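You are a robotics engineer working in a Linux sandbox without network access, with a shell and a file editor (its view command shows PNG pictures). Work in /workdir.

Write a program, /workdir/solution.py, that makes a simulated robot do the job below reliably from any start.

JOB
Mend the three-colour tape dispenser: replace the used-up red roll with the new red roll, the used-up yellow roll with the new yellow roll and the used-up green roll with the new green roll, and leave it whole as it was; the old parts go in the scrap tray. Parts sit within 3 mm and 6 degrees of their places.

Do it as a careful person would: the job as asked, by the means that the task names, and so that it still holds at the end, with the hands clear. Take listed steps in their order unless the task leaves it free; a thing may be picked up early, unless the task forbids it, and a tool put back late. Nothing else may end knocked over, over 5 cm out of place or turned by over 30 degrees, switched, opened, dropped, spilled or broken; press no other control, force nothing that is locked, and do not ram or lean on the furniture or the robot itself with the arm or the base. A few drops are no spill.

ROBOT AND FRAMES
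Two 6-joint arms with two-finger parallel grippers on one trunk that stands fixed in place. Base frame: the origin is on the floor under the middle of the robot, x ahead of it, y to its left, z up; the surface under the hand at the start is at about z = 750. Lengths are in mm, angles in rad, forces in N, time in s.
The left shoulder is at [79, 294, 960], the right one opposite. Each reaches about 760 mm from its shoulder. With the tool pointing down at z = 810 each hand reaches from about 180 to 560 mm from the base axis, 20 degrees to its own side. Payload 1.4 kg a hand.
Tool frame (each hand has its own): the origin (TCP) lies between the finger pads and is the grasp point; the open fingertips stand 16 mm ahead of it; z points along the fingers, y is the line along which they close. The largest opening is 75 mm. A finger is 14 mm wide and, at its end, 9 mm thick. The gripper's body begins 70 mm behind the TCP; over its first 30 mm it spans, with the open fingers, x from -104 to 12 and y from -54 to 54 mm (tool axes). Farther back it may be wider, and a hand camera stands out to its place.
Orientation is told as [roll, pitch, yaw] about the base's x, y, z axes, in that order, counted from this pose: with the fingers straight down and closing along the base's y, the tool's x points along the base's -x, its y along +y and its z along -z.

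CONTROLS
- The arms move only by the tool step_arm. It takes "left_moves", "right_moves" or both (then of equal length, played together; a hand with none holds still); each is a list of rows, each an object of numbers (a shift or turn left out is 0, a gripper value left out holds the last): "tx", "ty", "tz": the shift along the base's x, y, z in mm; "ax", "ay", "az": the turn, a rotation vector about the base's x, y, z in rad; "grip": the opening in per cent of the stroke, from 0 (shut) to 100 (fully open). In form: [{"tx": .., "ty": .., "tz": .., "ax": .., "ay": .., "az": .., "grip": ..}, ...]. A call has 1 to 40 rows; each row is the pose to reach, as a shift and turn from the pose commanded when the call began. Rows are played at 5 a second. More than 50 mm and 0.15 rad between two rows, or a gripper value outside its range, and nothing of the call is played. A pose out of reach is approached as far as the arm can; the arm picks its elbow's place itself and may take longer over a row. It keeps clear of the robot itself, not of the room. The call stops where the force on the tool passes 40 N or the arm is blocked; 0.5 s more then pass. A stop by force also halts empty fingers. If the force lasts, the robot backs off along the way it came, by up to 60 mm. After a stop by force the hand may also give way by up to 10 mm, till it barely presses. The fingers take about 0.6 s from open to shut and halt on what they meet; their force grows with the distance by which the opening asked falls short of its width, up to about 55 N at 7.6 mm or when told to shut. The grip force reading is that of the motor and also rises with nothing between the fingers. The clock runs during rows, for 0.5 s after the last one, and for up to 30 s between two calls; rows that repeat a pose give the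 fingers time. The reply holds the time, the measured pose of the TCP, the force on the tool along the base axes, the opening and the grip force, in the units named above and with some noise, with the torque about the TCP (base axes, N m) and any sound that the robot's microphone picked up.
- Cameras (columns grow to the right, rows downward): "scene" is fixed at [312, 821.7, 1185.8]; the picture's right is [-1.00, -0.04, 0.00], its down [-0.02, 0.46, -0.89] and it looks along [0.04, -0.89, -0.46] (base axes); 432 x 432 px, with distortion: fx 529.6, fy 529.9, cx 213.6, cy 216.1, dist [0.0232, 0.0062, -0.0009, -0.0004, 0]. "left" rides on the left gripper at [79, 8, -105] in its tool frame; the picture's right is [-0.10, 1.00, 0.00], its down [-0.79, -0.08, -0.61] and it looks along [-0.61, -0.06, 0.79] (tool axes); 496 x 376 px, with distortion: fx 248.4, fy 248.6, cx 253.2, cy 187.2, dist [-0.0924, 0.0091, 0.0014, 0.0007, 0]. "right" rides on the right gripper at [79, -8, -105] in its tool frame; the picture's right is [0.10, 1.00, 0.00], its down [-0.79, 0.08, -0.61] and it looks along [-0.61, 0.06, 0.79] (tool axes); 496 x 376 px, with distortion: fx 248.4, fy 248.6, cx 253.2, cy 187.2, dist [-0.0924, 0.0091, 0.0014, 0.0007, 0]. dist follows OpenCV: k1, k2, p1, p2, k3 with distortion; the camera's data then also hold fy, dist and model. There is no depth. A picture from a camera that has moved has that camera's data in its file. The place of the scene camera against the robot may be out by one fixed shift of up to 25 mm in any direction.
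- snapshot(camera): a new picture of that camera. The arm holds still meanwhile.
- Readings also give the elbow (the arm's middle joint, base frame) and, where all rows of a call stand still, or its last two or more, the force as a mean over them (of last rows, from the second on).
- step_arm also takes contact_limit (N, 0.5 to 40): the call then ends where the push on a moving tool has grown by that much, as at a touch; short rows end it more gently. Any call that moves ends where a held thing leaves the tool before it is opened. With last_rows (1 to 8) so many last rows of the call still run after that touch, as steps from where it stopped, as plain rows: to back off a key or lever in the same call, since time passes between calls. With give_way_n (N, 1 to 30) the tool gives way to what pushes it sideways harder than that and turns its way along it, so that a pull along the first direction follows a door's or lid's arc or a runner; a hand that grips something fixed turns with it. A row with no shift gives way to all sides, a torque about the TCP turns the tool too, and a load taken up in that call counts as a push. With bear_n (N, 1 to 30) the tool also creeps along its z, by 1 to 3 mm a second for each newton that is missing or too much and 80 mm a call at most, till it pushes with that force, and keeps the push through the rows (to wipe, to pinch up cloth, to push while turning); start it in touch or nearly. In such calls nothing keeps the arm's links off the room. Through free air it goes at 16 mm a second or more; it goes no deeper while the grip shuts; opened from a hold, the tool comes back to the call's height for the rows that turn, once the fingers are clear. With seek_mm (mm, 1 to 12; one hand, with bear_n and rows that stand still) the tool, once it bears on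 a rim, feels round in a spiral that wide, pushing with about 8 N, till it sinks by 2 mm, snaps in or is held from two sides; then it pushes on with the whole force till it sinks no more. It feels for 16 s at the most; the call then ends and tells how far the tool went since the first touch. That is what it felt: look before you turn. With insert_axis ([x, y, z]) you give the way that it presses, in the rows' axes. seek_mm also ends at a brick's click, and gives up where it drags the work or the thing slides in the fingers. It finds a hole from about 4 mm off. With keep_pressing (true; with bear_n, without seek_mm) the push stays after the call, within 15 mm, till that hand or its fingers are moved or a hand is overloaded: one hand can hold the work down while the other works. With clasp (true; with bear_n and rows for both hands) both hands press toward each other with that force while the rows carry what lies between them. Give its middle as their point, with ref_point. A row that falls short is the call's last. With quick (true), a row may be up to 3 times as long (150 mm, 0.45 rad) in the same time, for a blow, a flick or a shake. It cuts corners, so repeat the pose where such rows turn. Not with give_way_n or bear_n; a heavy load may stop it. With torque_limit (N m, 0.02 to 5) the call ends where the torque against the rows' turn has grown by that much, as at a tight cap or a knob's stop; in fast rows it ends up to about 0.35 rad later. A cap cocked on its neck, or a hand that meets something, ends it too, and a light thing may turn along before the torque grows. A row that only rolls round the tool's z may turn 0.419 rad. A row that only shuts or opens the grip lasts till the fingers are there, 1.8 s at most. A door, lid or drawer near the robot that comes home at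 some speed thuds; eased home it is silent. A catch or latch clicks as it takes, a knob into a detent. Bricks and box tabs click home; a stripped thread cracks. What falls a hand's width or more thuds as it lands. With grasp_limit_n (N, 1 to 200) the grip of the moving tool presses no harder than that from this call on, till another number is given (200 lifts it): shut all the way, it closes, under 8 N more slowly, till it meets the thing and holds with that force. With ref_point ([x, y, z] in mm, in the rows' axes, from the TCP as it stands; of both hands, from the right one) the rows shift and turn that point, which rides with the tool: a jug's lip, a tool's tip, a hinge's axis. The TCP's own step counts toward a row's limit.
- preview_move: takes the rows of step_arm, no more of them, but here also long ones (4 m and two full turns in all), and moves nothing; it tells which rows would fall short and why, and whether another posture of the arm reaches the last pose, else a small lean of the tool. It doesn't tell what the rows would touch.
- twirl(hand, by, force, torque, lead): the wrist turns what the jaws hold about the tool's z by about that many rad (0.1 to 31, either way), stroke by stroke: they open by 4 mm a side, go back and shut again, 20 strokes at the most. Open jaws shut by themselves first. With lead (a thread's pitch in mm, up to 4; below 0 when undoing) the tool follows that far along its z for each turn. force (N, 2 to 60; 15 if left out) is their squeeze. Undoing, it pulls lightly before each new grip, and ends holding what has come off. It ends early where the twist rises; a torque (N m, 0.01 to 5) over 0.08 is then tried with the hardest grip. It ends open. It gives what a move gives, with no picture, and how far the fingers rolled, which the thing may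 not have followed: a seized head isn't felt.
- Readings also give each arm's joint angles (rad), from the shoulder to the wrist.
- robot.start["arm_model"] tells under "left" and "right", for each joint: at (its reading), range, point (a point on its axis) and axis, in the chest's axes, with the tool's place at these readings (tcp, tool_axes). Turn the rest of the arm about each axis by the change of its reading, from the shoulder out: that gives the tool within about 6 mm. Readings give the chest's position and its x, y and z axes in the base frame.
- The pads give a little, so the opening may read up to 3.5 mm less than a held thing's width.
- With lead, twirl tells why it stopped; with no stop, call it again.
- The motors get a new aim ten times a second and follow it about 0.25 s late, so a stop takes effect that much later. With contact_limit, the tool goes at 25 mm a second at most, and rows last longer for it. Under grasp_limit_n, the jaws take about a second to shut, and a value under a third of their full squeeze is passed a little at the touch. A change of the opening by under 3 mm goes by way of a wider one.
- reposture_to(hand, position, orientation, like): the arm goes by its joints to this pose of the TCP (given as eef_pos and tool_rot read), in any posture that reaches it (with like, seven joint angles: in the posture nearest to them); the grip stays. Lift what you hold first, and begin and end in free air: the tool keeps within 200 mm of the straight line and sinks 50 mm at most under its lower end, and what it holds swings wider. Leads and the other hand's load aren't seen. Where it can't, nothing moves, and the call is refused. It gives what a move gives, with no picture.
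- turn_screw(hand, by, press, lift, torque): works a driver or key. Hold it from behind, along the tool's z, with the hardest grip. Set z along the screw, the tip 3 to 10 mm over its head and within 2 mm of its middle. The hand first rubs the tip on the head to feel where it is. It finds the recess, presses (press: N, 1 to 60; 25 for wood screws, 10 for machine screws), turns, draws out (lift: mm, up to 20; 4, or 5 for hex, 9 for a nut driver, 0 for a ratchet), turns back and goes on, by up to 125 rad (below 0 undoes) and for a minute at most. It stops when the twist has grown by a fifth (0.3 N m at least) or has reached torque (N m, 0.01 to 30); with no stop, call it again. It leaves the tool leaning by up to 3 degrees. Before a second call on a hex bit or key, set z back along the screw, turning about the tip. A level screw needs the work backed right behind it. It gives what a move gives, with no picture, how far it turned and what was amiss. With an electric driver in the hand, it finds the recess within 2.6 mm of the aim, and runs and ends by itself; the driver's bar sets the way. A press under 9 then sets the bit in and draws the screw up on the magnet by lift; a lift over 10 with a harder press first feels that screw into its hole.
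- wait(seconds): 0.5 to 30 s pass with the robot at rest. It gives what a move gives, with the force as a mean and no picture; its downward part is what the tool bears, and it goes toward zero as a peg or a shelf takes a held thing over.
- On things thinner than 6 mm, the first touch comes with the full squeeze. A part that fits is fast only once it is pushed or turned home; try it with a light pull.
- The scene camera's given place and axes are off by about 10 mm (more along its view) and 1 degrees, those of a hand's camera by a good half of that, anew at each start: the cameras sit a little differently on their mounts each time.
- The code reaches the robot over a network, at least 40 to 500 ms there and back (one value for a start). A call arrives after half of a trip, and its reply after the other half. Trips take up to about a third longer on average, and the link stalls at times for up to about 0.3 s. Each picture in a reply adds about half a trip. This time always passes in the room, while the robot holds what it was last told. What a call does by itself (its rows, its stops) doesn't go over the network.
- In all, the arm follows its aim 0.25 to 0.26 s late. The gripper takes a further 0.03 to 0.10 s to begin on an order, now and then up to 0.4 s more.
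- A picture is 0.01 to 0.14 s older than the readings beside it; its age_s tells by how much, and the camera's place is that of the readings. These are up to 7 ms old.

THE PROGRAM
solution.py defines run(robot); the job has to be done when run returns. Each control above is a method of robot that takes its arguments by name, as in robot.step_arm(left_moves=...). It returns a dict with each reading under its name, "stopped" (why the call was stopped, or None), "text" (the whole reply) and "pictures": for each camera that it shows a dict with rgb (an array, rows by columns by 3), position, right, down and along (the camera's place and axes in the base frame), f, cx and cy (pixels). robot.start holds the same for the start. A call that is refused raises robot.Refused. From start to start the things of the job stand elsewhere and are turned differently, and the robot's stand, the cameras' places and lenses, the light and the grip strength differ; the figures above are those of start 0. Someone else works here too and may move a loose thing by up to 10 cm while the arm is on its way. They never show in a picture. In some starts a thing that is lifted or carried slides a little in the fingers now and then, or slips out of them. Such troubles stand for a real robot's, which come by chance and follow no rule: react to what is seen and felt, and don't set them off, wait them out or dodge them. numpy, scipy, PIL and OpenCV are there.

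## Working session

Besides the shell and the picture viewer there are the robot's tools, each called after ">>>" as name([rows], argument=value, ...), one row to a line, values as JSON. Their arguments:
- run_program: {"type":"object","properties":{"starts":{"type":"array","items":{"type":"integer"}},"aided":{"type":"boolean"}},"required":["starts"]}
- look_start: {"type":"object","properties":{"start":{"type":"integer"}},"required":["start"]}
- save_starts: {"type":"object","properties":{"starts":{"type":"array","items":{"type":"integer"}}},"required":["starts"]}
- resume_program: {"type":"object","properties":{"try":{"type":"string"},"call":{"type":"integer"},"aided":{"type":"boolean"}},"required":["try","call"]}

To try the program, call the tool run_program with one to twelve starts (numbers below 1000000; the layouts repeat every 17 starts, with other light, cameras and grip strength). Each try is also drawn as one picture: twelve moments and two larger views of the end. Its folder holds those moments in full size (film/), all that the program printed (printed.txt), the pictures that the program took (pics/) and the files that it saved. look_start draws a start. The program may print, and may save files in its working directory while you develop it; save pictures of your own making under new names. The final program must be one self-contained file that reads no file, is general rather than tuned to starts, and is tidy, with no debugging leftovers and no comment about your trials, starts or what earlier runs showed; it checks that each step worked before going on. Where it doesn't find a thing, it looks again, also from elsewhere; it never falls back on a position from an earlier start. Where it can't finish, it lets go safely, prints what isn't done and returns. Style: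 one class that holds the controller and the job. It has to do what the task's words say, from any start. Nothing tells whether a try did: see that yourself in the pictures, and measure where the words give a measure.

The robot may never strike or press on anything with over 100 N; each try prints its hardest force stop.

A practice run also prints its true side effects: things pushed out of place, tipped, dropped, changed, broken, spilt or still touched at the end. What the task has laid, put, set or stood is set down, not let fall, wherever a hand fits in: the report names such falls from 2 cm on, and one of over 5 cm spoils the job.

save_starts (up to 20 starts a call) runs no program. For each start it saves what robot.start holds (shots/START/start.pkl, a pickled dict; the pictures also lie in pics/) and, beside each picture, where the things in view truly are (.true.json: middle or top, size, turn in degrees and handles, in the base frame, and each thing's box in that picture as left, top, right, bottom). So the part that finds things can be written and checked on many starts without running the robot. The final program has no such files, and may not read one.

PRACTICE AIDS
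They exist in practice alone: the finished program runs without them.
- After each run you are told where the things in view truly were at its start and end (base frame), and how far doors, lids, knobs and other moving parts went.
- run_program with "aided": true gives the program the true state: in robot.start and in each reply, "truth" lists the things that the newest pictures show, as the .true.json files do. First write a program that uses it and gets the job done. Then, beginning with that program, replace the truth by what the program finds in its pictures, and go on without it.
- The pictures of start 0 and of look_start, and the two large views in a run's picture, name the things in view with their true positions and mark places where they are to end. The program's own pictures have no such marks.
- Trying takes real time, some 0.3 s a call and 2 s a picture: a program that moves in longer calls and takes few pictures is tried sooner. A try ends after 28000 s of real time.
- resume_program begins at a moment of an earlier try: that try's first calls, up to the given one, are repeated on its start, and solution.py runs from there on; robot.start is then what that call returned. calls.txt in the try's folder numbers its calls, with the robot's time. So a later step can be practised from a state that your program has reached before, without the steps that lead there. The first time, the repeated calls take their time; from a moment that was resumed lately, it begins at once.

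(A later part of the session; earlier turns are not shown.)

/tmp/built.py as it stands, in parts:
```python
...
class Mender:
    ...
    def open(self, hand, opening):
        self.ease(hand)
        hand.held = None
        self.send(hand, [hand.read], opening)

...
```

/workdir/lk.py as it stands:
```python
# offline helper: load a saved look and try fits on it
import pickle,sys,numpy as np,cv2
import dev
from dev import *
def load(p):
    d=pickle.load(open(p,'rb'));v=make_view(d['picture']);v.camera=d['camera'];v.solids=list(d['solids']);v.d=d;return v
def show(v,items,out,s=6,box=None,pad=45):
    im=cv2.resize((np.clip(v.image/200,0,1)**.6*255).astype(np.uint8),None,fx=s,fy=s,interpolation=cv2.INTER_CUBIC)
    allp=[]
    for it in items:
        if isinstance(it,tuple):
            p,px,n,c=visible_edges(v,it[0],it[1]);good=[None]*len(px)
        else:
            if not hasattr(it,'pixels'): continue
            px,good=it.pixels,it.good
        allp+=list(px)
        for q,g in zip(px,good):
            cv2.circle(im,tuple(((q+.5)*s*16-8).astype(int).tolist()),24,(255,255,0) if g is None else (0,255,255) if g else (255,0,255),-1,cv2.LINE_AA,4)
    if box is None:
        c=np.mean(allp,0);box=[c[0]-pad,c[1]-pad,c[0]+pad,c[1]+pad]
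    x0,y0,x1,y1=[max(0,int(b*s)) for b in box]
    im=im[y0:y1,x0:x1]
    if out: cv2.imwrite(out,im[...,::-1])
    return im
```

```bash
cd /workdir; cat > t_loose.py <<'EOF'
# collect saved views that show loose things (by truth)
import glob,pickle,sys,collections
from lk import *
def cases(runs):
    out=[]
    for d in sorted(sum([glob.glob(f'runs/{r:03d}_start*') for r in runs],[])):
        for f in sorted(glob.glob(d+'/dbg/*.pkl')):
            D=pickle.load(open(f,'rb'));T=D['truth'] or []
            rings=[np.array(t['centre']) for t in T if t['name'].endswith(' roll') and 'clear' not in t['name']]
            for t in T:
                if t['name']=='ribbed spindle' and t['centre'][2]<792 and all(np.hypot(*(r-t['centre'])[:2])>9 for r in rings) and not (D['held'] or '').startswith('spindle'):
                    out.append((f,t))
    return out
if __name__=='__main__':
    C=cases([int(a) for a in sys.argv[1:]]);pickle.dump(C,open('/tmp/loose.pkl','wb'))
    g=collections.defaultdict(list)
    for f,t in C: g[f.split('/')[1],tuple(np.round(np.array(t['centre'])/6).astype(int)*6),t['tilt']//8*8].append(f.split('/')[-1][:5])
    for k,v in g.items(): print(k[0],[int(x) for x in k[1]],k[2],len(v),v[:5])
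EOF
python3 t_loose.py 22 23 24 25 27
```

```text
024_start5 [408, -330, 762] 96 46 ['084_l', '091_l', '093_l', '095_r', '098_r']
024_start5 [408, -324, 762] 96 1 ['338_r']
024_start6 [210, -180, 762] 96 77 ['176_r', '178_l', '184_r', '191_r', '200_l']
027_start28 [324, 6, 768] 0 4 ['103_l', '110_l', '112_l', '114_l']
027_start28 [594, 246, 768] 0 2 ['148_l', '150_l']
027_start28 [600, 246, 762] 96 1 ['165_l']
027_start28 [360, 198, 762] 96 1 ['198_l']
027_start29 [390, -18, 768] 0 14 ['280_r', '282_l', '285_l', '293_l', '298_r']
027_start29 [396, -12, 774] 16 1 ['358_l']
027_start29 [402, -12, 774] 16 35 ['373_l', '385_l', '397_l', '412_l', '426_l']
027_start31 [342, 78, 774] 64 2 ['455_l', '457_l']
027_start31 [324, 108, 768] 0 38 ['467_l', '473_l', '476_r', '479_r', '487_r']
027_start33 [348, -162, 762] 96 4 ['206_l', '213_l', '216_r', '220_l']
027_start33 [354, -162, 762] 96 1 ['235_l']
027_start35 [276, 294, 762] 96 87 ['264_l', '266_l', '268_l', '276_l', '278_l']
027_start35 [354, 168, 768] 96 28 ['594_l', '599_r', '602_r', '610_r', '613_r']
027_start44 [540, -348, 762] 96 17 ['117_l', '119_l', '121_l', '123_l', '125_l']
027_start44 [468, 0, 762] 96 1 ['210_l']
027_start44 [306, 264, 762] 96 1 ['265_l']
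```

```bash
cd /workdir; sed -n 1,30p t_plan.py; ./V 27 full 35:599 35:610 31:520 31:528 28:112 28:148
```

```text
from mock import *
import json,sys
def truth(s):
    T={}
    for f in glob.glob(f'/workdir/shots/{s}/pics/*.true.json'):
        for t in json.load(open(f))['things']: T[t['name']]=t
    return T
def setup(s):
    m=Mender(Mock(s));T=truth(s);c=lambda n:np.array(T[n]['centre'])
    m.dispenser=axis_pose(c('used-up yellow roll'),c('used-up red roll')-c('used-up green roll'),Z);m.bare+=1
    m.tray=shift((*c('scrap tray')[:2],750))@spin(Z,T['scrap tray']['yaw']+90)
    for k in COLOURS: m.rolls[k].place=axis_pose(c(k+' roll'),Z,X)
    return m
def tilt(g): return round(np.degrees(np.arctan2(-g[0,0],-g[2,0])))
def d(p,h): return f'{tilt(p.grip):4}/{np.degrees(np.arcsin(p.T[2,1])):3.0f} r{min(p.room,9):.0f} e{solve(h.arm,p.T)[2]:.1f}' if p else '      ------    '
if __name__=='__main__':
  for s in range(17):
    m=setup(s);t=time.time();o=f'{s:2}'
    for k in COLOURS:
        p=m.plan_pick(m.left,m.cores[k],CORE_GRIPS);m.bays[k]=None;o+=' |'+d(p,m.left)+d(m.plan_seat(m.rolls[k],ROLL_GRIPS),m.left)[:11]
        q=m.plan_thread(m.rolls[k],COLLAR_GRIPS);r=m.plan_pick(m.right,m.rolls[k],TOP_GRIPS);o+=d(q,m.right)[:4]+d(q,m.right)[-5:]+d(r,m.right)[:4]
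        m.left.held,m.left.holds=m.cores[k],p.grip;sp=m.scrap_spot(m.left);m.cores[k].place=m.tray@sp;o+=f' t{sp[0,3]:3.0f},{sp[1,3]:3.0f}'
    print(o,f'{time.time()-t:.0f}s')
```

```bash
cd /workdir; ls; wc -l src/*.py; cat dev.py
```

```text
C
L
S
S2
V
__pycache__
base.py
dev.py
drops.py
fit0.py
fit1.pkl
fit1.py
fit2.py
fit3.py
fit4.py
fit5.pkl
fit5.py
lg.py
lk.py
mock.py
mont.py
old
pics
reach.py
runs
shots
show_truth.py
solution.py
src
start0
sub.py
t_34.py
t_bay.py
t_bias.py
t_black.py
t_black2.py
t_body.py
t_cost.py
t_creep.py
t_edge.py
t_edge2.py
t_find.py
t_geo.py
t_guard.py
t_guard2.py
t_guard3.py
t_hand.py
t_held.py
t_ho.py
t_insp.py
t_lag.py
t_loose.py
t_meet.py
t_moved.py
t_paint.py
t_paint2.py
t_paint3.py
t_paint4.py
t_pairs.py
t_pairs2.py
t_pairs3.py
t_plan.py
t_roles.py
t_room.py
t_room2.py
t_sp.py
t_sp2.py
t_spot.py
t_tray.py
v
vis.py
x_body.py
x_body2.py
x_drop.py
x_lag.py
zoom.py
  212 src/a_geometry.py
  144 src/b_vision.py
  223 src/c_models.py
  177 src/d_find.py
  234 src/e_robot.py
  300 src/f_see.py
  196 src/g_plan.py
  363 src/h_job.py
 1849 total
# development wrapper: logs, overlays and truth comparison around the real program
import glob,os,pickle,time,traceback,sys
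SRC=''.join(open(f).read() for f in sorted(glob.glob('/workdir/src/[a-z]_*.py')))
open('/tmp/built.py','w').write(SRC)
exec(compile(SRC,'/tmp/built.py','exec'))
np.set_printoptions(precision=1,suppress=True,linewidth=200)
BUDGET=620;MAXREC=7;DROPS=None
if os.path.exists('/workdir/drops.py'): exec(open('/workdir/drops.py').read())
G=Record(rec=0,log=None,n=0,t=0,truth={},view=None,fits=[],calls=[],step='')
def say(*a):
    if G.log: print(f'[{G.n} t{G.t:.0f}]',*a,file=G.log,flush=True)
def draw(v,fits,s=2):
    im=cv2.resize((np.clip(v.image/200,0,1)**.75*255).astype(np.uint8),None,fx=s,fy=s,interpolation=cv2.INTER_CUBIC)
    for f in fits:
        if not hasattr(f,'pixels'): continue
        for q,g in zip(f.pixels,f.good):
            cv2.circle(im,tuple(((q+.5)*s*16-8).astype(int).tolist()),12,(0,255,255) if g else (255,0,255),-1,cv2.LINE_AA,4)
    return im
VIEWS=[]
_fit=fit
def fit(view,model,guess,slack,play,keep=3):
    f=_fit(view,model,guess,slack,play,keep)
    if not hasattr(view,'fits'): view.fits=[];VIEWS.append(view)
    view.fits.append(f);f.guess=guess
    return f
def flush(keep=0):
    while len(VIEWS)>keep:
        v=VIEWS.pop(0)
        if hasattr(v,'n'): cv2.imwrite(f'dbg/{v.n:03d}_{v.hand.name[0]}.jpg',draw(v,[f for f in v.fits if f.score>.35] or v.fits)[...,::-1],[1,88]);save(G.m,v)
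class Spy:
    def __init__(s,r): s.r=r;s.start=r.start;s.Refused=r.Refused;s.keep(r.start)
    def keep(s,res):
        for t in res.get('truth',[]):
            if 'centre' in t and t['name']!='ribbed spindle': G.truth[t['name']]=t
        sp=[t for t in res.get('truth',[]) if t['name']=='ribbed spindle']
        if 'truth' in res: G.spindles=sp;G.fresh=res['truth']
        G.t=res.get('t',G.t)
    def __getattr__(s,k):
        def call(**kw):
            if G.n>=BUDGET: raise KeyboardInterrupt('budget')
            res=getattr(s.r,k)(**kw);G.n+=1;s.keep(res)
            odd=[l[:200] for l in res['text'].split('\n') if any(w in l for w in('reach','heard','short','left the','slip','meet'))]
            if odd or res.get('stopped'): say('!!',k,res.get('stopped'),odd)
            G.calls.append((k,kw,{a:b for a,b in res.items() if a!='pictures'}))
            return res
        return call
def tru(name):
    t=G.truth.get(name);return None if t is None else np.array(t['centre'])
def desc(T): return f'{T[:3,3]} ax{np.round(T[:3,0]*100).astype(int)}'
class Dev(Mender):
    def view_from(s,hand,picture):
        v=super().view_from(hand,picture);v.n=G.n;v.picture=picture;v.truth=getattr(G,'fresh',None);return v
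    def learn(s,view,found):
        b=s.belief.copy();seen=view.camera@found.T
        stands=pose(turn(Z*b[38]),(*b[36:38],795))
        super().learn(view,found)
        say(f'  learn {view.hand.name} v{view.n} {found.score:.2f}/{found.count} miss',seen[:3,3]-stands[:3,3],np.degrees(turn_of(seen@inverse(stands))),'REJECTED' if (b==s.belief).all() else '')
    def look(s,hand):
        before=hand.holds if hand.held else None
        v=super().look(hand)
        if hand.held:
            f=v.fits[0];raw=hand.camera@f.T
            say(f'  held {hand.held.name} {f.score:.2f}/{f.count}',desc(raw),'was',desc(before),'w',hand.width,'sp',hand.held.spindle)
        v.step=G.step;v.held=hand.held and hand.held.name;v.holds=getattr(hand,'holds',None)
        return v
    def measure(s,view,model,guess,slack,play,keep=3):
        f=super().measure(view,model,guess,slack,play,keep)
        if sys._getframe(1).f_code.co_name not in('<listcomp>','best'): say(f'  measure v{getattr(view,"n","")} {f.score:.2f}/{f.count}',desc(f.place),'off',f.place[:3,3]-guess[:3,3],f'{angle(f.place[:3,0],guess[:3,0]):.1f}deg')
        return f
    def settle(s,hand,T,*a,**k):
        n=G.n;ok=super().settle(hand,T,*a,**k);now=s.tool(hand)
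        say(f'  settle {hand.name} {G.n-n} calls err',now[:3,3]-T[:3,3],f'{np.degrees(apart(now,T)[1]):.1f}deg',ok);return ok
    def shut(s,hand,force,width):
        ok=super().shut(hand,force,width);say(f'  shut {hand.name} for {width} w',hand.width,ok,'other moved',s.tool(hand.other)[:3,3]-getattr(s,'p0',s.tool(hand.other)[:3,3]) if G.step in('meet',) else '');return ok
    def meeting(s,holder,grips,width):
        p=super().meeting(holder,grips,width)
        say('  meeting',p and (desc(p.place),f'room {hands_apart(inverse(holder.holds),holder.width,p.T,width):.1f} body {bodies_apart(inverse(holder.holds),p.T):.1f} grip',desc(inverse(p.T)),'q',solve(holder.arm,p.place@inverse(holder.holds)),solve(holder.other.arm,p.place@p.T)));return p
    def approach(s,hand,T,gaps,way=Z):
        s.p0=s.tool(hand.other)[:3,3]
        super().approach(hand,T,gaps,way)
        if gaps: say(f'  approach {hand.name} to {gaps[-1]} err',s.tool(hand)[:3,3]-T[:3,3]-way*gaps[-1],'q3 %.2f'%hand.q[2])
    def spot(s,view,thing,near,*a):
        f=super().spot(view,thing,near,*a)
        if not a:
            b=f or max(s.fits,key=lambda f:f.score*f.count*f.paint**4,default=None)
            say(f'  spot v{view.n} {thing.name}','FOUND' if f else 'none',b and f'{desc(b.place)} sp {b.spindle} {b.score:.2f}/{b.count} paint {b.paint:.2f}')
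            if not hasattr(view,'fits'): view.fits=[];VIEWS.append(view)
            if b and hasattr(b,'pixels'): b.guess=b.T;view.fits.append(b)
        return f
    def with_spindle(s,view,thing,found):
        f=super().with_spindle(view,thing,found)
        if f is not found or f.paint<.8: say(f'  state v{view.n} {thing.name} {thing.spindle}->{f.spindle} {f.score:.2f}/{f.count} paint {f.paint:.2f} (was {found.score:.2f} {found.paint:.2f})')
        return f
    def send(s,hand,path,opening=None,**o):
        t=hand.held
        if DROPS and t and opening is None and len(path)>3 and t.colour not in G.dropped:
            kind=('spindle' if t.radius==DRUM else ('core' if t.spindle is None else 'old') if t.radius==CORE else None if t.spindle is None else 'fast' if t.fast else 'loose')
            who=[sys._getframe(k).f_code.co_name for k in(1,2,3)]
            lift=who[1:]==['withdraw','pick'];carry=who[0]=='travel'
            if kind==G.want[t.colour] and(carry and G.rng.random()<.8 or lift and G.rng.random()<.25):
                G.dropped.add(t.colour);k=len(path)-1 if lift else int(G.rng.integers(1,min(len(path),18)))
                rows=[dict(zip(("tx","ty","tz","ax","ay","az"),difference(T,hand.read).tolist())) for T in path[:k+2]]
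                rows[k]['grip']=float(min(100,100*(hand.width+8)/STROKE));rows.append({**rows[-1],'grip':0.})
                r=s.robot.step_arm(**{hand.name+'_moves':rows});s.read(r);hand.lead=np.zeros(6)
                say('DROP',t.name,kind,'lift' if lift else f'row {k}/{len(path)}',s.tool(hand)[:3,3]);raise Trouble('forced drop')
        return super().send(hand,path,opening,**o)
    def recover(s):
        G.rec+=1
        if not isinstance(sys.exc_info()[1],(Trouble,type(None))): say('Error',traceback.format_exc()[-700:])
        if G.rec>MAXREC: say('RECOVER',sys.exc_info()[1]);raise KeyboardInterrupt('too many recoveries')
        say('RECOVER',sys.exc_info()[1]);say('  truth',[(t['name'],t['centre'],t.get('tilt')) for t in getattr(G,'fresh',[]) if any(k in t['name'] for k in('red','yellow','green','ribbed')) and 'centre' in t and abs(t['centre'][2]-795)>1]);super().recover();say('  holds',[(h.held and h.held.name,h.width) for h in s.hands])
def save(s,v):
    hand=v.hand
    pickle.dump(dict(picture=v.picture,hand=hand.name,q=v.q,width=v.width,other=v.other,camera=v.camera,mount=hand.camera,solids=v.solids,truth=v.truth,step=getattr(v,'step',''),
        held=getattr(v,'held',None),holds=getattr(v,'holds',None),fits=[(f.T,f.guess,f.score,f.count) for f in getattr(v,'fits',[])],dispenser=s.dispenser),open(f'dbg/{v.n:03d}_{hand.name[0]}.pkl','wb'))
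def traced(name):
    base=getattr(Mender,name)
    def f(s,*a,**k):
        G.step=name;say('==',name,*[getattr(x,'name',x) for x in a if isinstance(x,str) or hasattr(x,'name')])
        try: r=base(s,*a,**k)
        except Trouble as e: raise
        if name=='share_work': say('  keeper',s.keeper.name)
        if name=='survey':
            for h in s.hands:
                say('cam',h.name,h.camera[:3,3],'terms',np.degrees(s.belief[h.terms]).round(2).tolist())
            say('dispenser',desc(s.dispenser),tru('used-up yellow roll'),'tray',s.tray is not None and desc(s.tray),tru('scrap tray'))
            for c in COLOURS: say(c,s.rolls[c].place is not None and s.rolls[c].place[:3,3],tru(c+' roll'))
            cv2.imwrite('dbg/bare.png',np.uint8(255-s.relief()[::-1,::-1]*3))
        flush(2);return r
    setattr(Dev,name,f)
for name in STEPS if 'STEPS' in globals() else 'survey hand_over meet scrap draw_spindle thread seat push_home inspect search pick put_down set_aside find_tray share_work'.split():
    if hasattr(Mender,name): traced(name)
def run(robot):
    os.makedirs('dbg',exist_ok=True);G.log=open('log.txt','w');t0=time.process_time()
    m=Dev(Spy(robot));G.m=m
    if DROPS:
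        G.rng=np.random.default_rng(int(np.asarray(robot.start['pictures']['scene']['rgb'],int).sum())+SALT);G.dropped=set()
        G.want={c:G.rng.choice(list(DROPS),p=np.array(list(DROPS.values()))/sum(DROPS.values())) for c in COLOURS};say('want',G.want)
    try: m.mend()
    except Trouble as e: say('END',e)
    except KeyboardInterrupt as e: say('ABORT',e)
    except Exception: say(traceback.format_exc()[-900:])
    say('DONE' if all(t.done for t in m.things[:6]) else 'UNFINISHED');flush();pickle.dump(G.calls,open('calls.pkl','wb'));say('cpu',time.process_time()-t0)
```

```bash
cd /workdir; cat src/a_geometry.py src/b_vision.py
```

```text
"""Change the three rolls of a three-colour tape dispenser with two arms."""
from collections import Counter
from contextlib import suppress
from functools import lru_cache
from itertools import chain, islice, product
from types import SimpleNamespace as Record

import cv2
import numpy as np
from scipy.spatial import ConvexHull
from scipy.spatial.transform import Rotation

# Lengths are in mm. Poses are 4 x 4 matrices. Rolls, cores and spindles have their axis along
# their own x, which points from the spindle's nose to its collar. The dispenser's frame has its
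# origin in the middle spindle, x along the spindles, y toward the cutters and z up.
COLOURS = ("red", "yellow", "green")
BAY = {"red": 54.0, "yellow": 0.0, "green": -54.0}
TABLE = 750.0
AXLE_HEIGHT = 45.0
ROLL, CORE, BORE, HALF = 27.0, 17.0, 13.0, 9.5
DRUM, COLLAR, NOSE, SPINDLE, PIN = 12.5, 15.0, 15.5, 18.5, 24.5
TRAY = Record(half=np.array([85.0, 65.0]), floor=4.0, rim=25.0)
STROKE = 75.0
GLOSS = 0.35  # A shiny mantle mirrors its surroundings at the edges and looks this much thinner.
X, Y, Z = np.eye(3)
SIDE = {"left": 1, "right": -1}


# ---------------------------------------------------------------------------------- geometry

def unit(v):
    v = np.asarray(v, float)
    return v / np.maximum(np.linalg.norm(v, axis=-1, keepdims=True), 1e-9)


def norm(v):
    return float(np.linalg.norm(v))


def turn(vector):
    return cv2.Rodrigues(np.asarray(vector, float))[0]


def turn_of(matrix):
    return Rotation.from_matrix(matrix[:3, :3]).as_rotvec()


def pose(rotation=np.eye(3), at=(0, 0, 0)):
    T = np.eye(4)
    T[:3, :3], T[:3, 3] = rotation, at
    return T


def shift(vector):
    return pose(at=vector)


def spin(axis, degrees):
    return pose(turn(unit(axis) * np.radians(degrees)))


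def inverse(T):
    return pose(T[:3, :3].T, -T[:3, :3].T @ T[:3, 3])


def apply(T, points):
    return np.asarray(points, float) @ T[:3, :3].T + T[:3, 3]


def axis_pose(at, axis, up):
    """The pose at a point with its x along the axis and its z as near to `up` as can be."""
    x = unit(axis)
    z = unit(up - x * (x @ up))
    return pose(np.c_[x, np.cross(z, x), z], at)


def blend(A, B, share):
    rotation = turn(turn_of(B @ inverse(A)) * share) @ A[:3, :3]
    return pose(rotation, A[:3, 3] + (B[:3, 3] - A[:3, 3]) * share)


def difference(A, B):
    """The shift and the turn that lead from B to A."""
    return np.r_[A[:3, 3] - B[:3, 3], turn_of(A @ inverse(B))]


def apart(A, B):
    """The distance and the angle (rad) between two poses."""
    return norm(A[:3, 3] - B[:3, 3]), norm(turn_of(A @ inverse(B)))


def angle(a, b):
    return float(np.degrees(np.arccos(np.clip(unit(a) @ unit(b), -1, 1))))


def cheapest(options):
    """From pairs of a cost and a choice, the choice that costs least; None if there is none."""
    return min(options, key=lambda option: option[0], default=(0, None))[1]


def lattice(*spans):
    axes = [np.arange(-int(reach / step), int(reach / step) + 1) * step for reach, step in spans]
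    return np.stack(np.meshgrid(*axes, indexing="ij"), -1).reshape(-1, len(axes))


def solid(corners, grow=0.0):
    """A convex body as rows of planes (n, d), with n.p + d < 0 inside."""
    planes = np.unique(ConvexHull(np.asarray(corners, float)).equations.round(5), axis=0)
    return planes - [0, 0, 0, grow]


def box(low, high):
    return np.r_[np.c_[np.eye(3), -np.asarray(high, float)], np.c_[-np.eye(3), low]]


def cylinder(radius, start, end, grow=0.0, sides=20):
    t = np.arange(sides) * 2 * np.pi / sides
    mantle = np.c_[np.zeros(sides), np.cos(t), np.sin(t), np.full(sides, -radius)]
    return np.r_[mantle, [[-1, 0, 0, start], [1, 0, 0, -end]]] - [0, 0, 0, grow]


def moved(T, solids):
    back = inverse(T)
    return [planes @ back for planes in solids]


def clearance(points, solids):
    """About the least distance between the points and the solids; below zero inside."""
    return min([(points @ s[:, :3].T + s[:, 3]).max(1).min() for s in solids], default=999.0)


def entry(points, planes):
    """At which share of its way from the origin each point's ray enters a solid; infinite if never."""
    slope = points @ planes[:, :3].T
    slope = np.where(np.abs(slope) < 1e-9, 1e-9, slope)
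    shares = -planes[:, 3] / slope
    enters = np.where(slope < 0, shares, 0).max(1)
    return np.where(enters < np.where(slope > 0, shares, np.inf).min(1), enters, np.inf)


# -------------------------------------------------------------------------------- kinematics

def make_arm(model, chest):
    """An arm that turns, bends three times in an upright plane, leans out of it and rolls."""
    used = [i for i, axis in enumerate(model["axis"]) if norm(axis) > 0.5]
    u, _, vt = np.linalg.svd(np.array(model["tool_axes"]).T)
    points, axes = apply(chest, model["point"])[used], unit(np.array(model["axis"])[used] @ chest[:3, :3].T)
    tool = chest @ pose(u @ vt, model["tcp"])
    wrist = points[5] + axes[5] * ((points[4] - points[5]) @ axes[5])
    flat, sense = unit((wrist - points[0]) * (1, 1, 0)) + 1j * Z, -np.sign(axes[0][2])
    arm = Record(used=used, zero=np.array(model["at"])[used], range=np.array(model["range"])[used],
                 points=points, axes=axes, tool=tool, wrist=apply(inverse(tool), wrist),
                 shoulder=(points[1] - points[0]) @ flat, links=np.abs(np.diff(points[1:4] @ flat)),
                 offset=(wrist - points[3]) @ flat / (sense * axes[4] @ flat),
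                 senses=np.array([sense, 1, 1, 1, sense, sense]))
    arm.start = link_angles(arm, tool)
    return arm


def link_angles(arm, T):
    """The joints' angles, but for their zeros, at one or many poses of the tool."""
    x, z = T[..., :3, 0], T[..., :3, 2]
    wrist = T[..., :3, :3] @ arm.wrist + T[..., :3, 3] - arm.points[0]
    out = unit(wrist * (1, 1, 0))
    across, flat = np.cross(Z, out), out + 1j * Z
    ahead = unit(np.cross(z, across))
    hand, (upper, fore) = (ahead * flat).sum(-1), arm.links
    span = (wrist * flat).sum(-1) - arm.shoulder - arm.offset * hand
    bend = np.arccos(np.clip((upper ** 2 + abs(span) ** 2 - fore ** 2) / (2 * upper * abs(span)), -1, 1))
    first = np.angle(span) + bend
    second = np.angle(span - upper * np.exp(1j * first))
    return np.stack([-np.arctan2(out[..., 1], out[..., 0]), -first, first - second, second - np.angle(hand),
                     np.arcsin(np.clip((z * across).sum(-1), -1, 1)),
                     np.arctan2((np.cross(ahead, x) * z).sum(-1), -(ahead * x).sum(-1))], -1)


def solve(arm, T):
    """The joint angles for one or many poses of the tool."""
    q, middle = arm.zero + arm.senses * (link_angles(arm, T) - arm.start), arm.range.mean(1)
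    return (q - middle + np.pi) % (2 * np.pi) - np.pi + middle


def margin(arm, q):
    """How far (rad) joint angles are from their limits and from a straight elbow."""
    return np.minimum(np.minimum(q - arm.range[:, 0], arm.range[:, 1] - q).min(-1), q[..., 2] - 0.4)


def forward(arm, q):
    """The tool's pose, and a point and the direction of each joint's axis."""
    R, t, points, axes = np.eye(3), np.zeros(3), [], []
    for point, axis, change in zip(arm.points, arm.axes, q - arm.zero):
        points.append(R @ point + t)
        axes.append(R @ axis)
        R = R @ turn(axis * change)
        t = points[-1] - R @ point
    return pose(R, t) @ arm.tool, np.array(points), np.array(axes)


def joint_loads(arm, q):
    """A rough guess of the torque (N m) that the arm's weight puts on each joint."""
    T, points, axes = forward(arm, q)
    masses = [(1, points[1:3].mean(0), 1.2), (2, points[2:4].mean(0), 1.0),
              (3, points[3:5].mean(0), 0.45), (5, apply(T, (-40, 0, -120)), 1.0)]
    return np.array([sum(axes[j] @ np.cross(at - points[j], -Z * 9.81e-3 * mass)
                         for link, at, mass in masses if link >= j) for j in range(6)])


def joint_errors(terms, loads):
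    """True less read joint angles: an offset, a sag under load and the play taken up by it."""
    offset, sag, play = np.reshape(terms, (3, 6))
    return offset + sag * loads + play * np.tanh(loads / 0.1)


# ------------------------------------------------------------------- fitting edges in pictures
# A model maps the eye's place (in the model's frame) to its edges and its solids. Edges are four
# arrays: points, directions, the way to the edge's inner side, and the change of colour that is
# expected on going there (zero for any).

LIGHT, DARK, ANY = np.ones(3) / 3, -np.ones(3) / 3, np.zeros(3)
HUE = {"red": np.array([0.8, -0.6, -0.2]), "yellow": np.array([0.4, 0.3, -0.7]),
       "green": np.array([-0.7, 0.8, -0.1])}


def make_view(picture):
    u, _, vt = np.linalg.svd(np.c_[picture["right"], picture["down"], picture["along"]])
    image = np.asarray(picture["rgb"], np.float32)
    sample = image[:int(0.45 * len(image))].reshape(-1, 3)
    return Record(image=image * (120 / max(np.percentile(sample.mean(1), 70), 40)),
                  camera=pose(u @ vt, picture["position"]), solids=[], slopes={}, tapes={},
                  focal=np.array([picture["f"], picture.get("fy", picture["f"])]),
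                  centre=np.array([picture["cx"], picture["cy"]]),
                  dist=np.array(picture.get("dist", np.zeros(5)), float))


def project(view, points):
    depth = np.maximum(points[..., 2], 1.0)
    x, y = points[..., 0] / depth, points[..., 1] / depth
    k1, k2, p1, p2, k3 = view.dist
    r = np.minimum(x * x + y * y, 3.0)
    bent = [x * k + 2 * p1 * x * y + p2 * (r + 2 * x * x), y * k + p1 * (r + 2 * y * y) + 2 * p2 * x * y]
    return np.stack(bent, -1) * view.focal + view.centre


def on_level(view, pixels, height):
    """Where the rays of the pixels meet a level plane, in the base frame."""
    K = np.array([[view.focal[0], 0, view.centre[0]], [0, view.focal[1], view.centre[1]], [0, 0, 1]])
    flat = cv2.undistortPoints(np.asarray(pixels, float).reshape(-1, 1, 2), K, view.dist)[:, 0]
    rays = np.c_[flat, np.ones(len(flat))] @ view.camera[:3, :3].T
    eye = view.camera[:3, 3]
    return eye + rays * ((height - eye[2]) / np.minimum(rays[:, 2:], -1e-3))


def in_sight(view, points, solids=(), border=4):
    """The pixels of points given in the camera's frame, and which of them can be seen."""
    pixels = project(view, points)
    size = np.array(view.image.shape[1::-1])
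    seen = (points[:, 2] > 20) & (pixels > border).all(1) & (pixels < size - 1 - border).all(1)
    for planes in [*solids, *view.solids]:
        seen[seen] = entry(points[seen], planes) >= 1
    return pixels, seen


def visible_edges(view, model, T):
    (points, along, inward, change), solids = model(inverse(T)[:3, 3])
    pixels, seen = in_sight(view, apply(T, points), moved(T, solids))
    points, along, inward, change, pixels = (a[seen] for a in (points, along, inward, change, pixels))
    normals = unit(project(view, apply(T, points + 0.1 * along)) - pixels)[:, ::-1] * [-1, 1]
    inside = project(view, apply(T, points + 0.1 * inward)) - pixels
    return points, pixels, normals * np.where((inside * normals).sum(1) < 0, -1, 1)[:, None], change


def edge_strength(step, change):
    return np.where(np.abs(change).sum(-1) > 0, (step * change).sum(-1), np.abs(step).mean(-1))


def search_edges(view, pixels, normals, change, reach):
    """The offsets and strengths of the four best edges along each normal."""
    offsets = np.arange(-reach - 1.5, reach + 1.51, 0.5)
    profile = 0
    for aside in (-1, 0, 1):
        at = (pixels + aside * normals[:, ::-1] * [-1, 1])[:, None] + normals[:, None] * offsets[:, None]
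        profile += cv2.remap(view.image, at.astype(np.float32), None, cv2.INTER_LINEAR,
                             borderMode=cv2.BORDER_REPLICATE) / 3
    step = (profile[:, 4:] + profile[:, 3:-1] - profile[:, 1:-3] - profile[:, :-4]) / 2
    strength = edge_strength(step, change[:, None])
    a, b, c = strength[:, :-2], strength[:, 1:-1], strength[:, 2:]
    peaks = np.where((b > a) & (b >= c) & (b > 3), b, 0)
    places = offsets[3:-3] + np.clip(0.25 * (a - c) / np.minimum(a - 2 * b + c, -1e-6), -0.5, 0.5)
    best = np.argsort(-peaks, 1)[:, :4]
    return np.take_along_axis(places, best, 1), np.take_along_axis(peaks, best, 1)


def track(view, model, start, slack, play, reaches=(5, 3, 2), prior=None):
    """Refine a pose (camera frame) that is known to about `slack` mm and `play` rad."""
    T, prior = start, start if prior is None else prior
    stiffness = np.diag(1 / np.repeat([slack, play], 3) ** 2)
    for reach in reaches:
        points, pixels, normals, change = visible_edges(view, model, T)
        if len(points) < 12:
            return Record(T=T, score=0.0, count=0)
        offsets, strength = search_edges(view, pixels, normals, change, reach)
        aims, rows = (pixels * normals).sum(1)[:, None] + offsets, np.arange(len(points))
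        for k in range(6):
            sigma = max(0.5, 0.5 * reach * 0.75 ** k)
            placed = apply(T, points)
            pixels = project(view, placed)
            misses = aims - (pixels * normals).sum(1)[:, None]
            weights = np.minimum(strength / 25, 1) / (1 + (misses / sigma) ** 2) ** 2
            pick = weights.argmax(1)
            miss, weight = misses[rows, pick], weights[rows, pick] / (2 * sigma) ** 2
            G = np.stack([((project(view, placed + e / 20) - pixels) * normals).sum(1) * 20
                          for e in np.eye(3)], 1)
            J = np.c_[G, np.cross(placed - T[:3, 3], G)]
            H = J.T @ (J * weight[:, None]) + stiffness
            step = np.linalg.solve(H, J.T @ (weight * miss) + stiffness @ difference(prior, T))
            T = pose(turn(step[3:]) @ T[:3, :3], T[:3, 3] + step[:3])
    good = (np.abs(miss) < 1) & (strength[rows, pick] > 5)
    return Record(T=T, score=good.mean(), count=good.sum(), spread=np.linalg.inv(H),
                  pixels=pixels, good=good)


def sweep(view, model, T, slack, keep, rough=False):
    """The poses within `slack` mm at which the model's edges lie best on the picture's, with scores."""
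    points, _, normals, change = visible_edges(view, model, T)
    if len(points) < 12:
        return []
    size = max(norm(T[:3, 3]), 50) / view.focal[0]
    step = max(1.5 * size, slack / (5 if rough else 12))
    shifts = lattice((0 if rough else slack, max(4 * step, slack / 3)), (slack, step), (slack, step))
    shifts = apply(axis_pose((0, 0, 0), T[:3, 3], Y), shifts)
    blur = 1.5 if step < 2 * size else 2.5
    if blur not in view.slopes:
        soft = cv2.GaussianBlur(view.image, (0, 0), blur) * blur / 3.2
        view.slopes[blur] = np.dstack([cv2.Sobel(soft, -1, 1, 0), cv2.Sobel(soft, -1, 0, 1)])
    few = np.unique(np.linspace(0, len(points) - 1, 100).astype(int))
    pixels = np.rint(project(view, apply(T, points[few]) + shifts[:, None])).astype(int)
    pixels = np.clip(pixels, 0, np.array(view.image.shape[1::-1]) - 1)
    either = ~change[few].any(1)
    weights = normals[few, :, None] * np.where(either[:, None], LIGHT, change[few])[:, None]
    strength = np.einsum("spk,pk->sp", view.slopes[blur][pixels[..., 1], pixels[..., 0]], weights.reshape(-1, 6))
    scores = np.clip(np.where(either, abs(strength), strength) / 20, -0.3, 1).sum(1) / (len(few) + 20)
    found = []
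    for _ in range(keep):
        best = scores.argmax()
        found.append(Record(T=shift(shifts[best]) @ T, score=scores[best]))
        scores[np.abs(pixels - pixels[best]).max((1, 2)) < 3 * blur] = -1
    return found


def fit(view, model, guess, slack, play, keep=3):
    """Find a model within `slack` mm of a guessed pose in the camera's frame."""
    starts = [guess] + [start.T for start in sweep(view, model, guess, slack, keep)]
    fits = [track(view, model, T, slack, play, prior=guess) for T in starts]
    return max(fits, key=lambda f: f.count * f.score)
```

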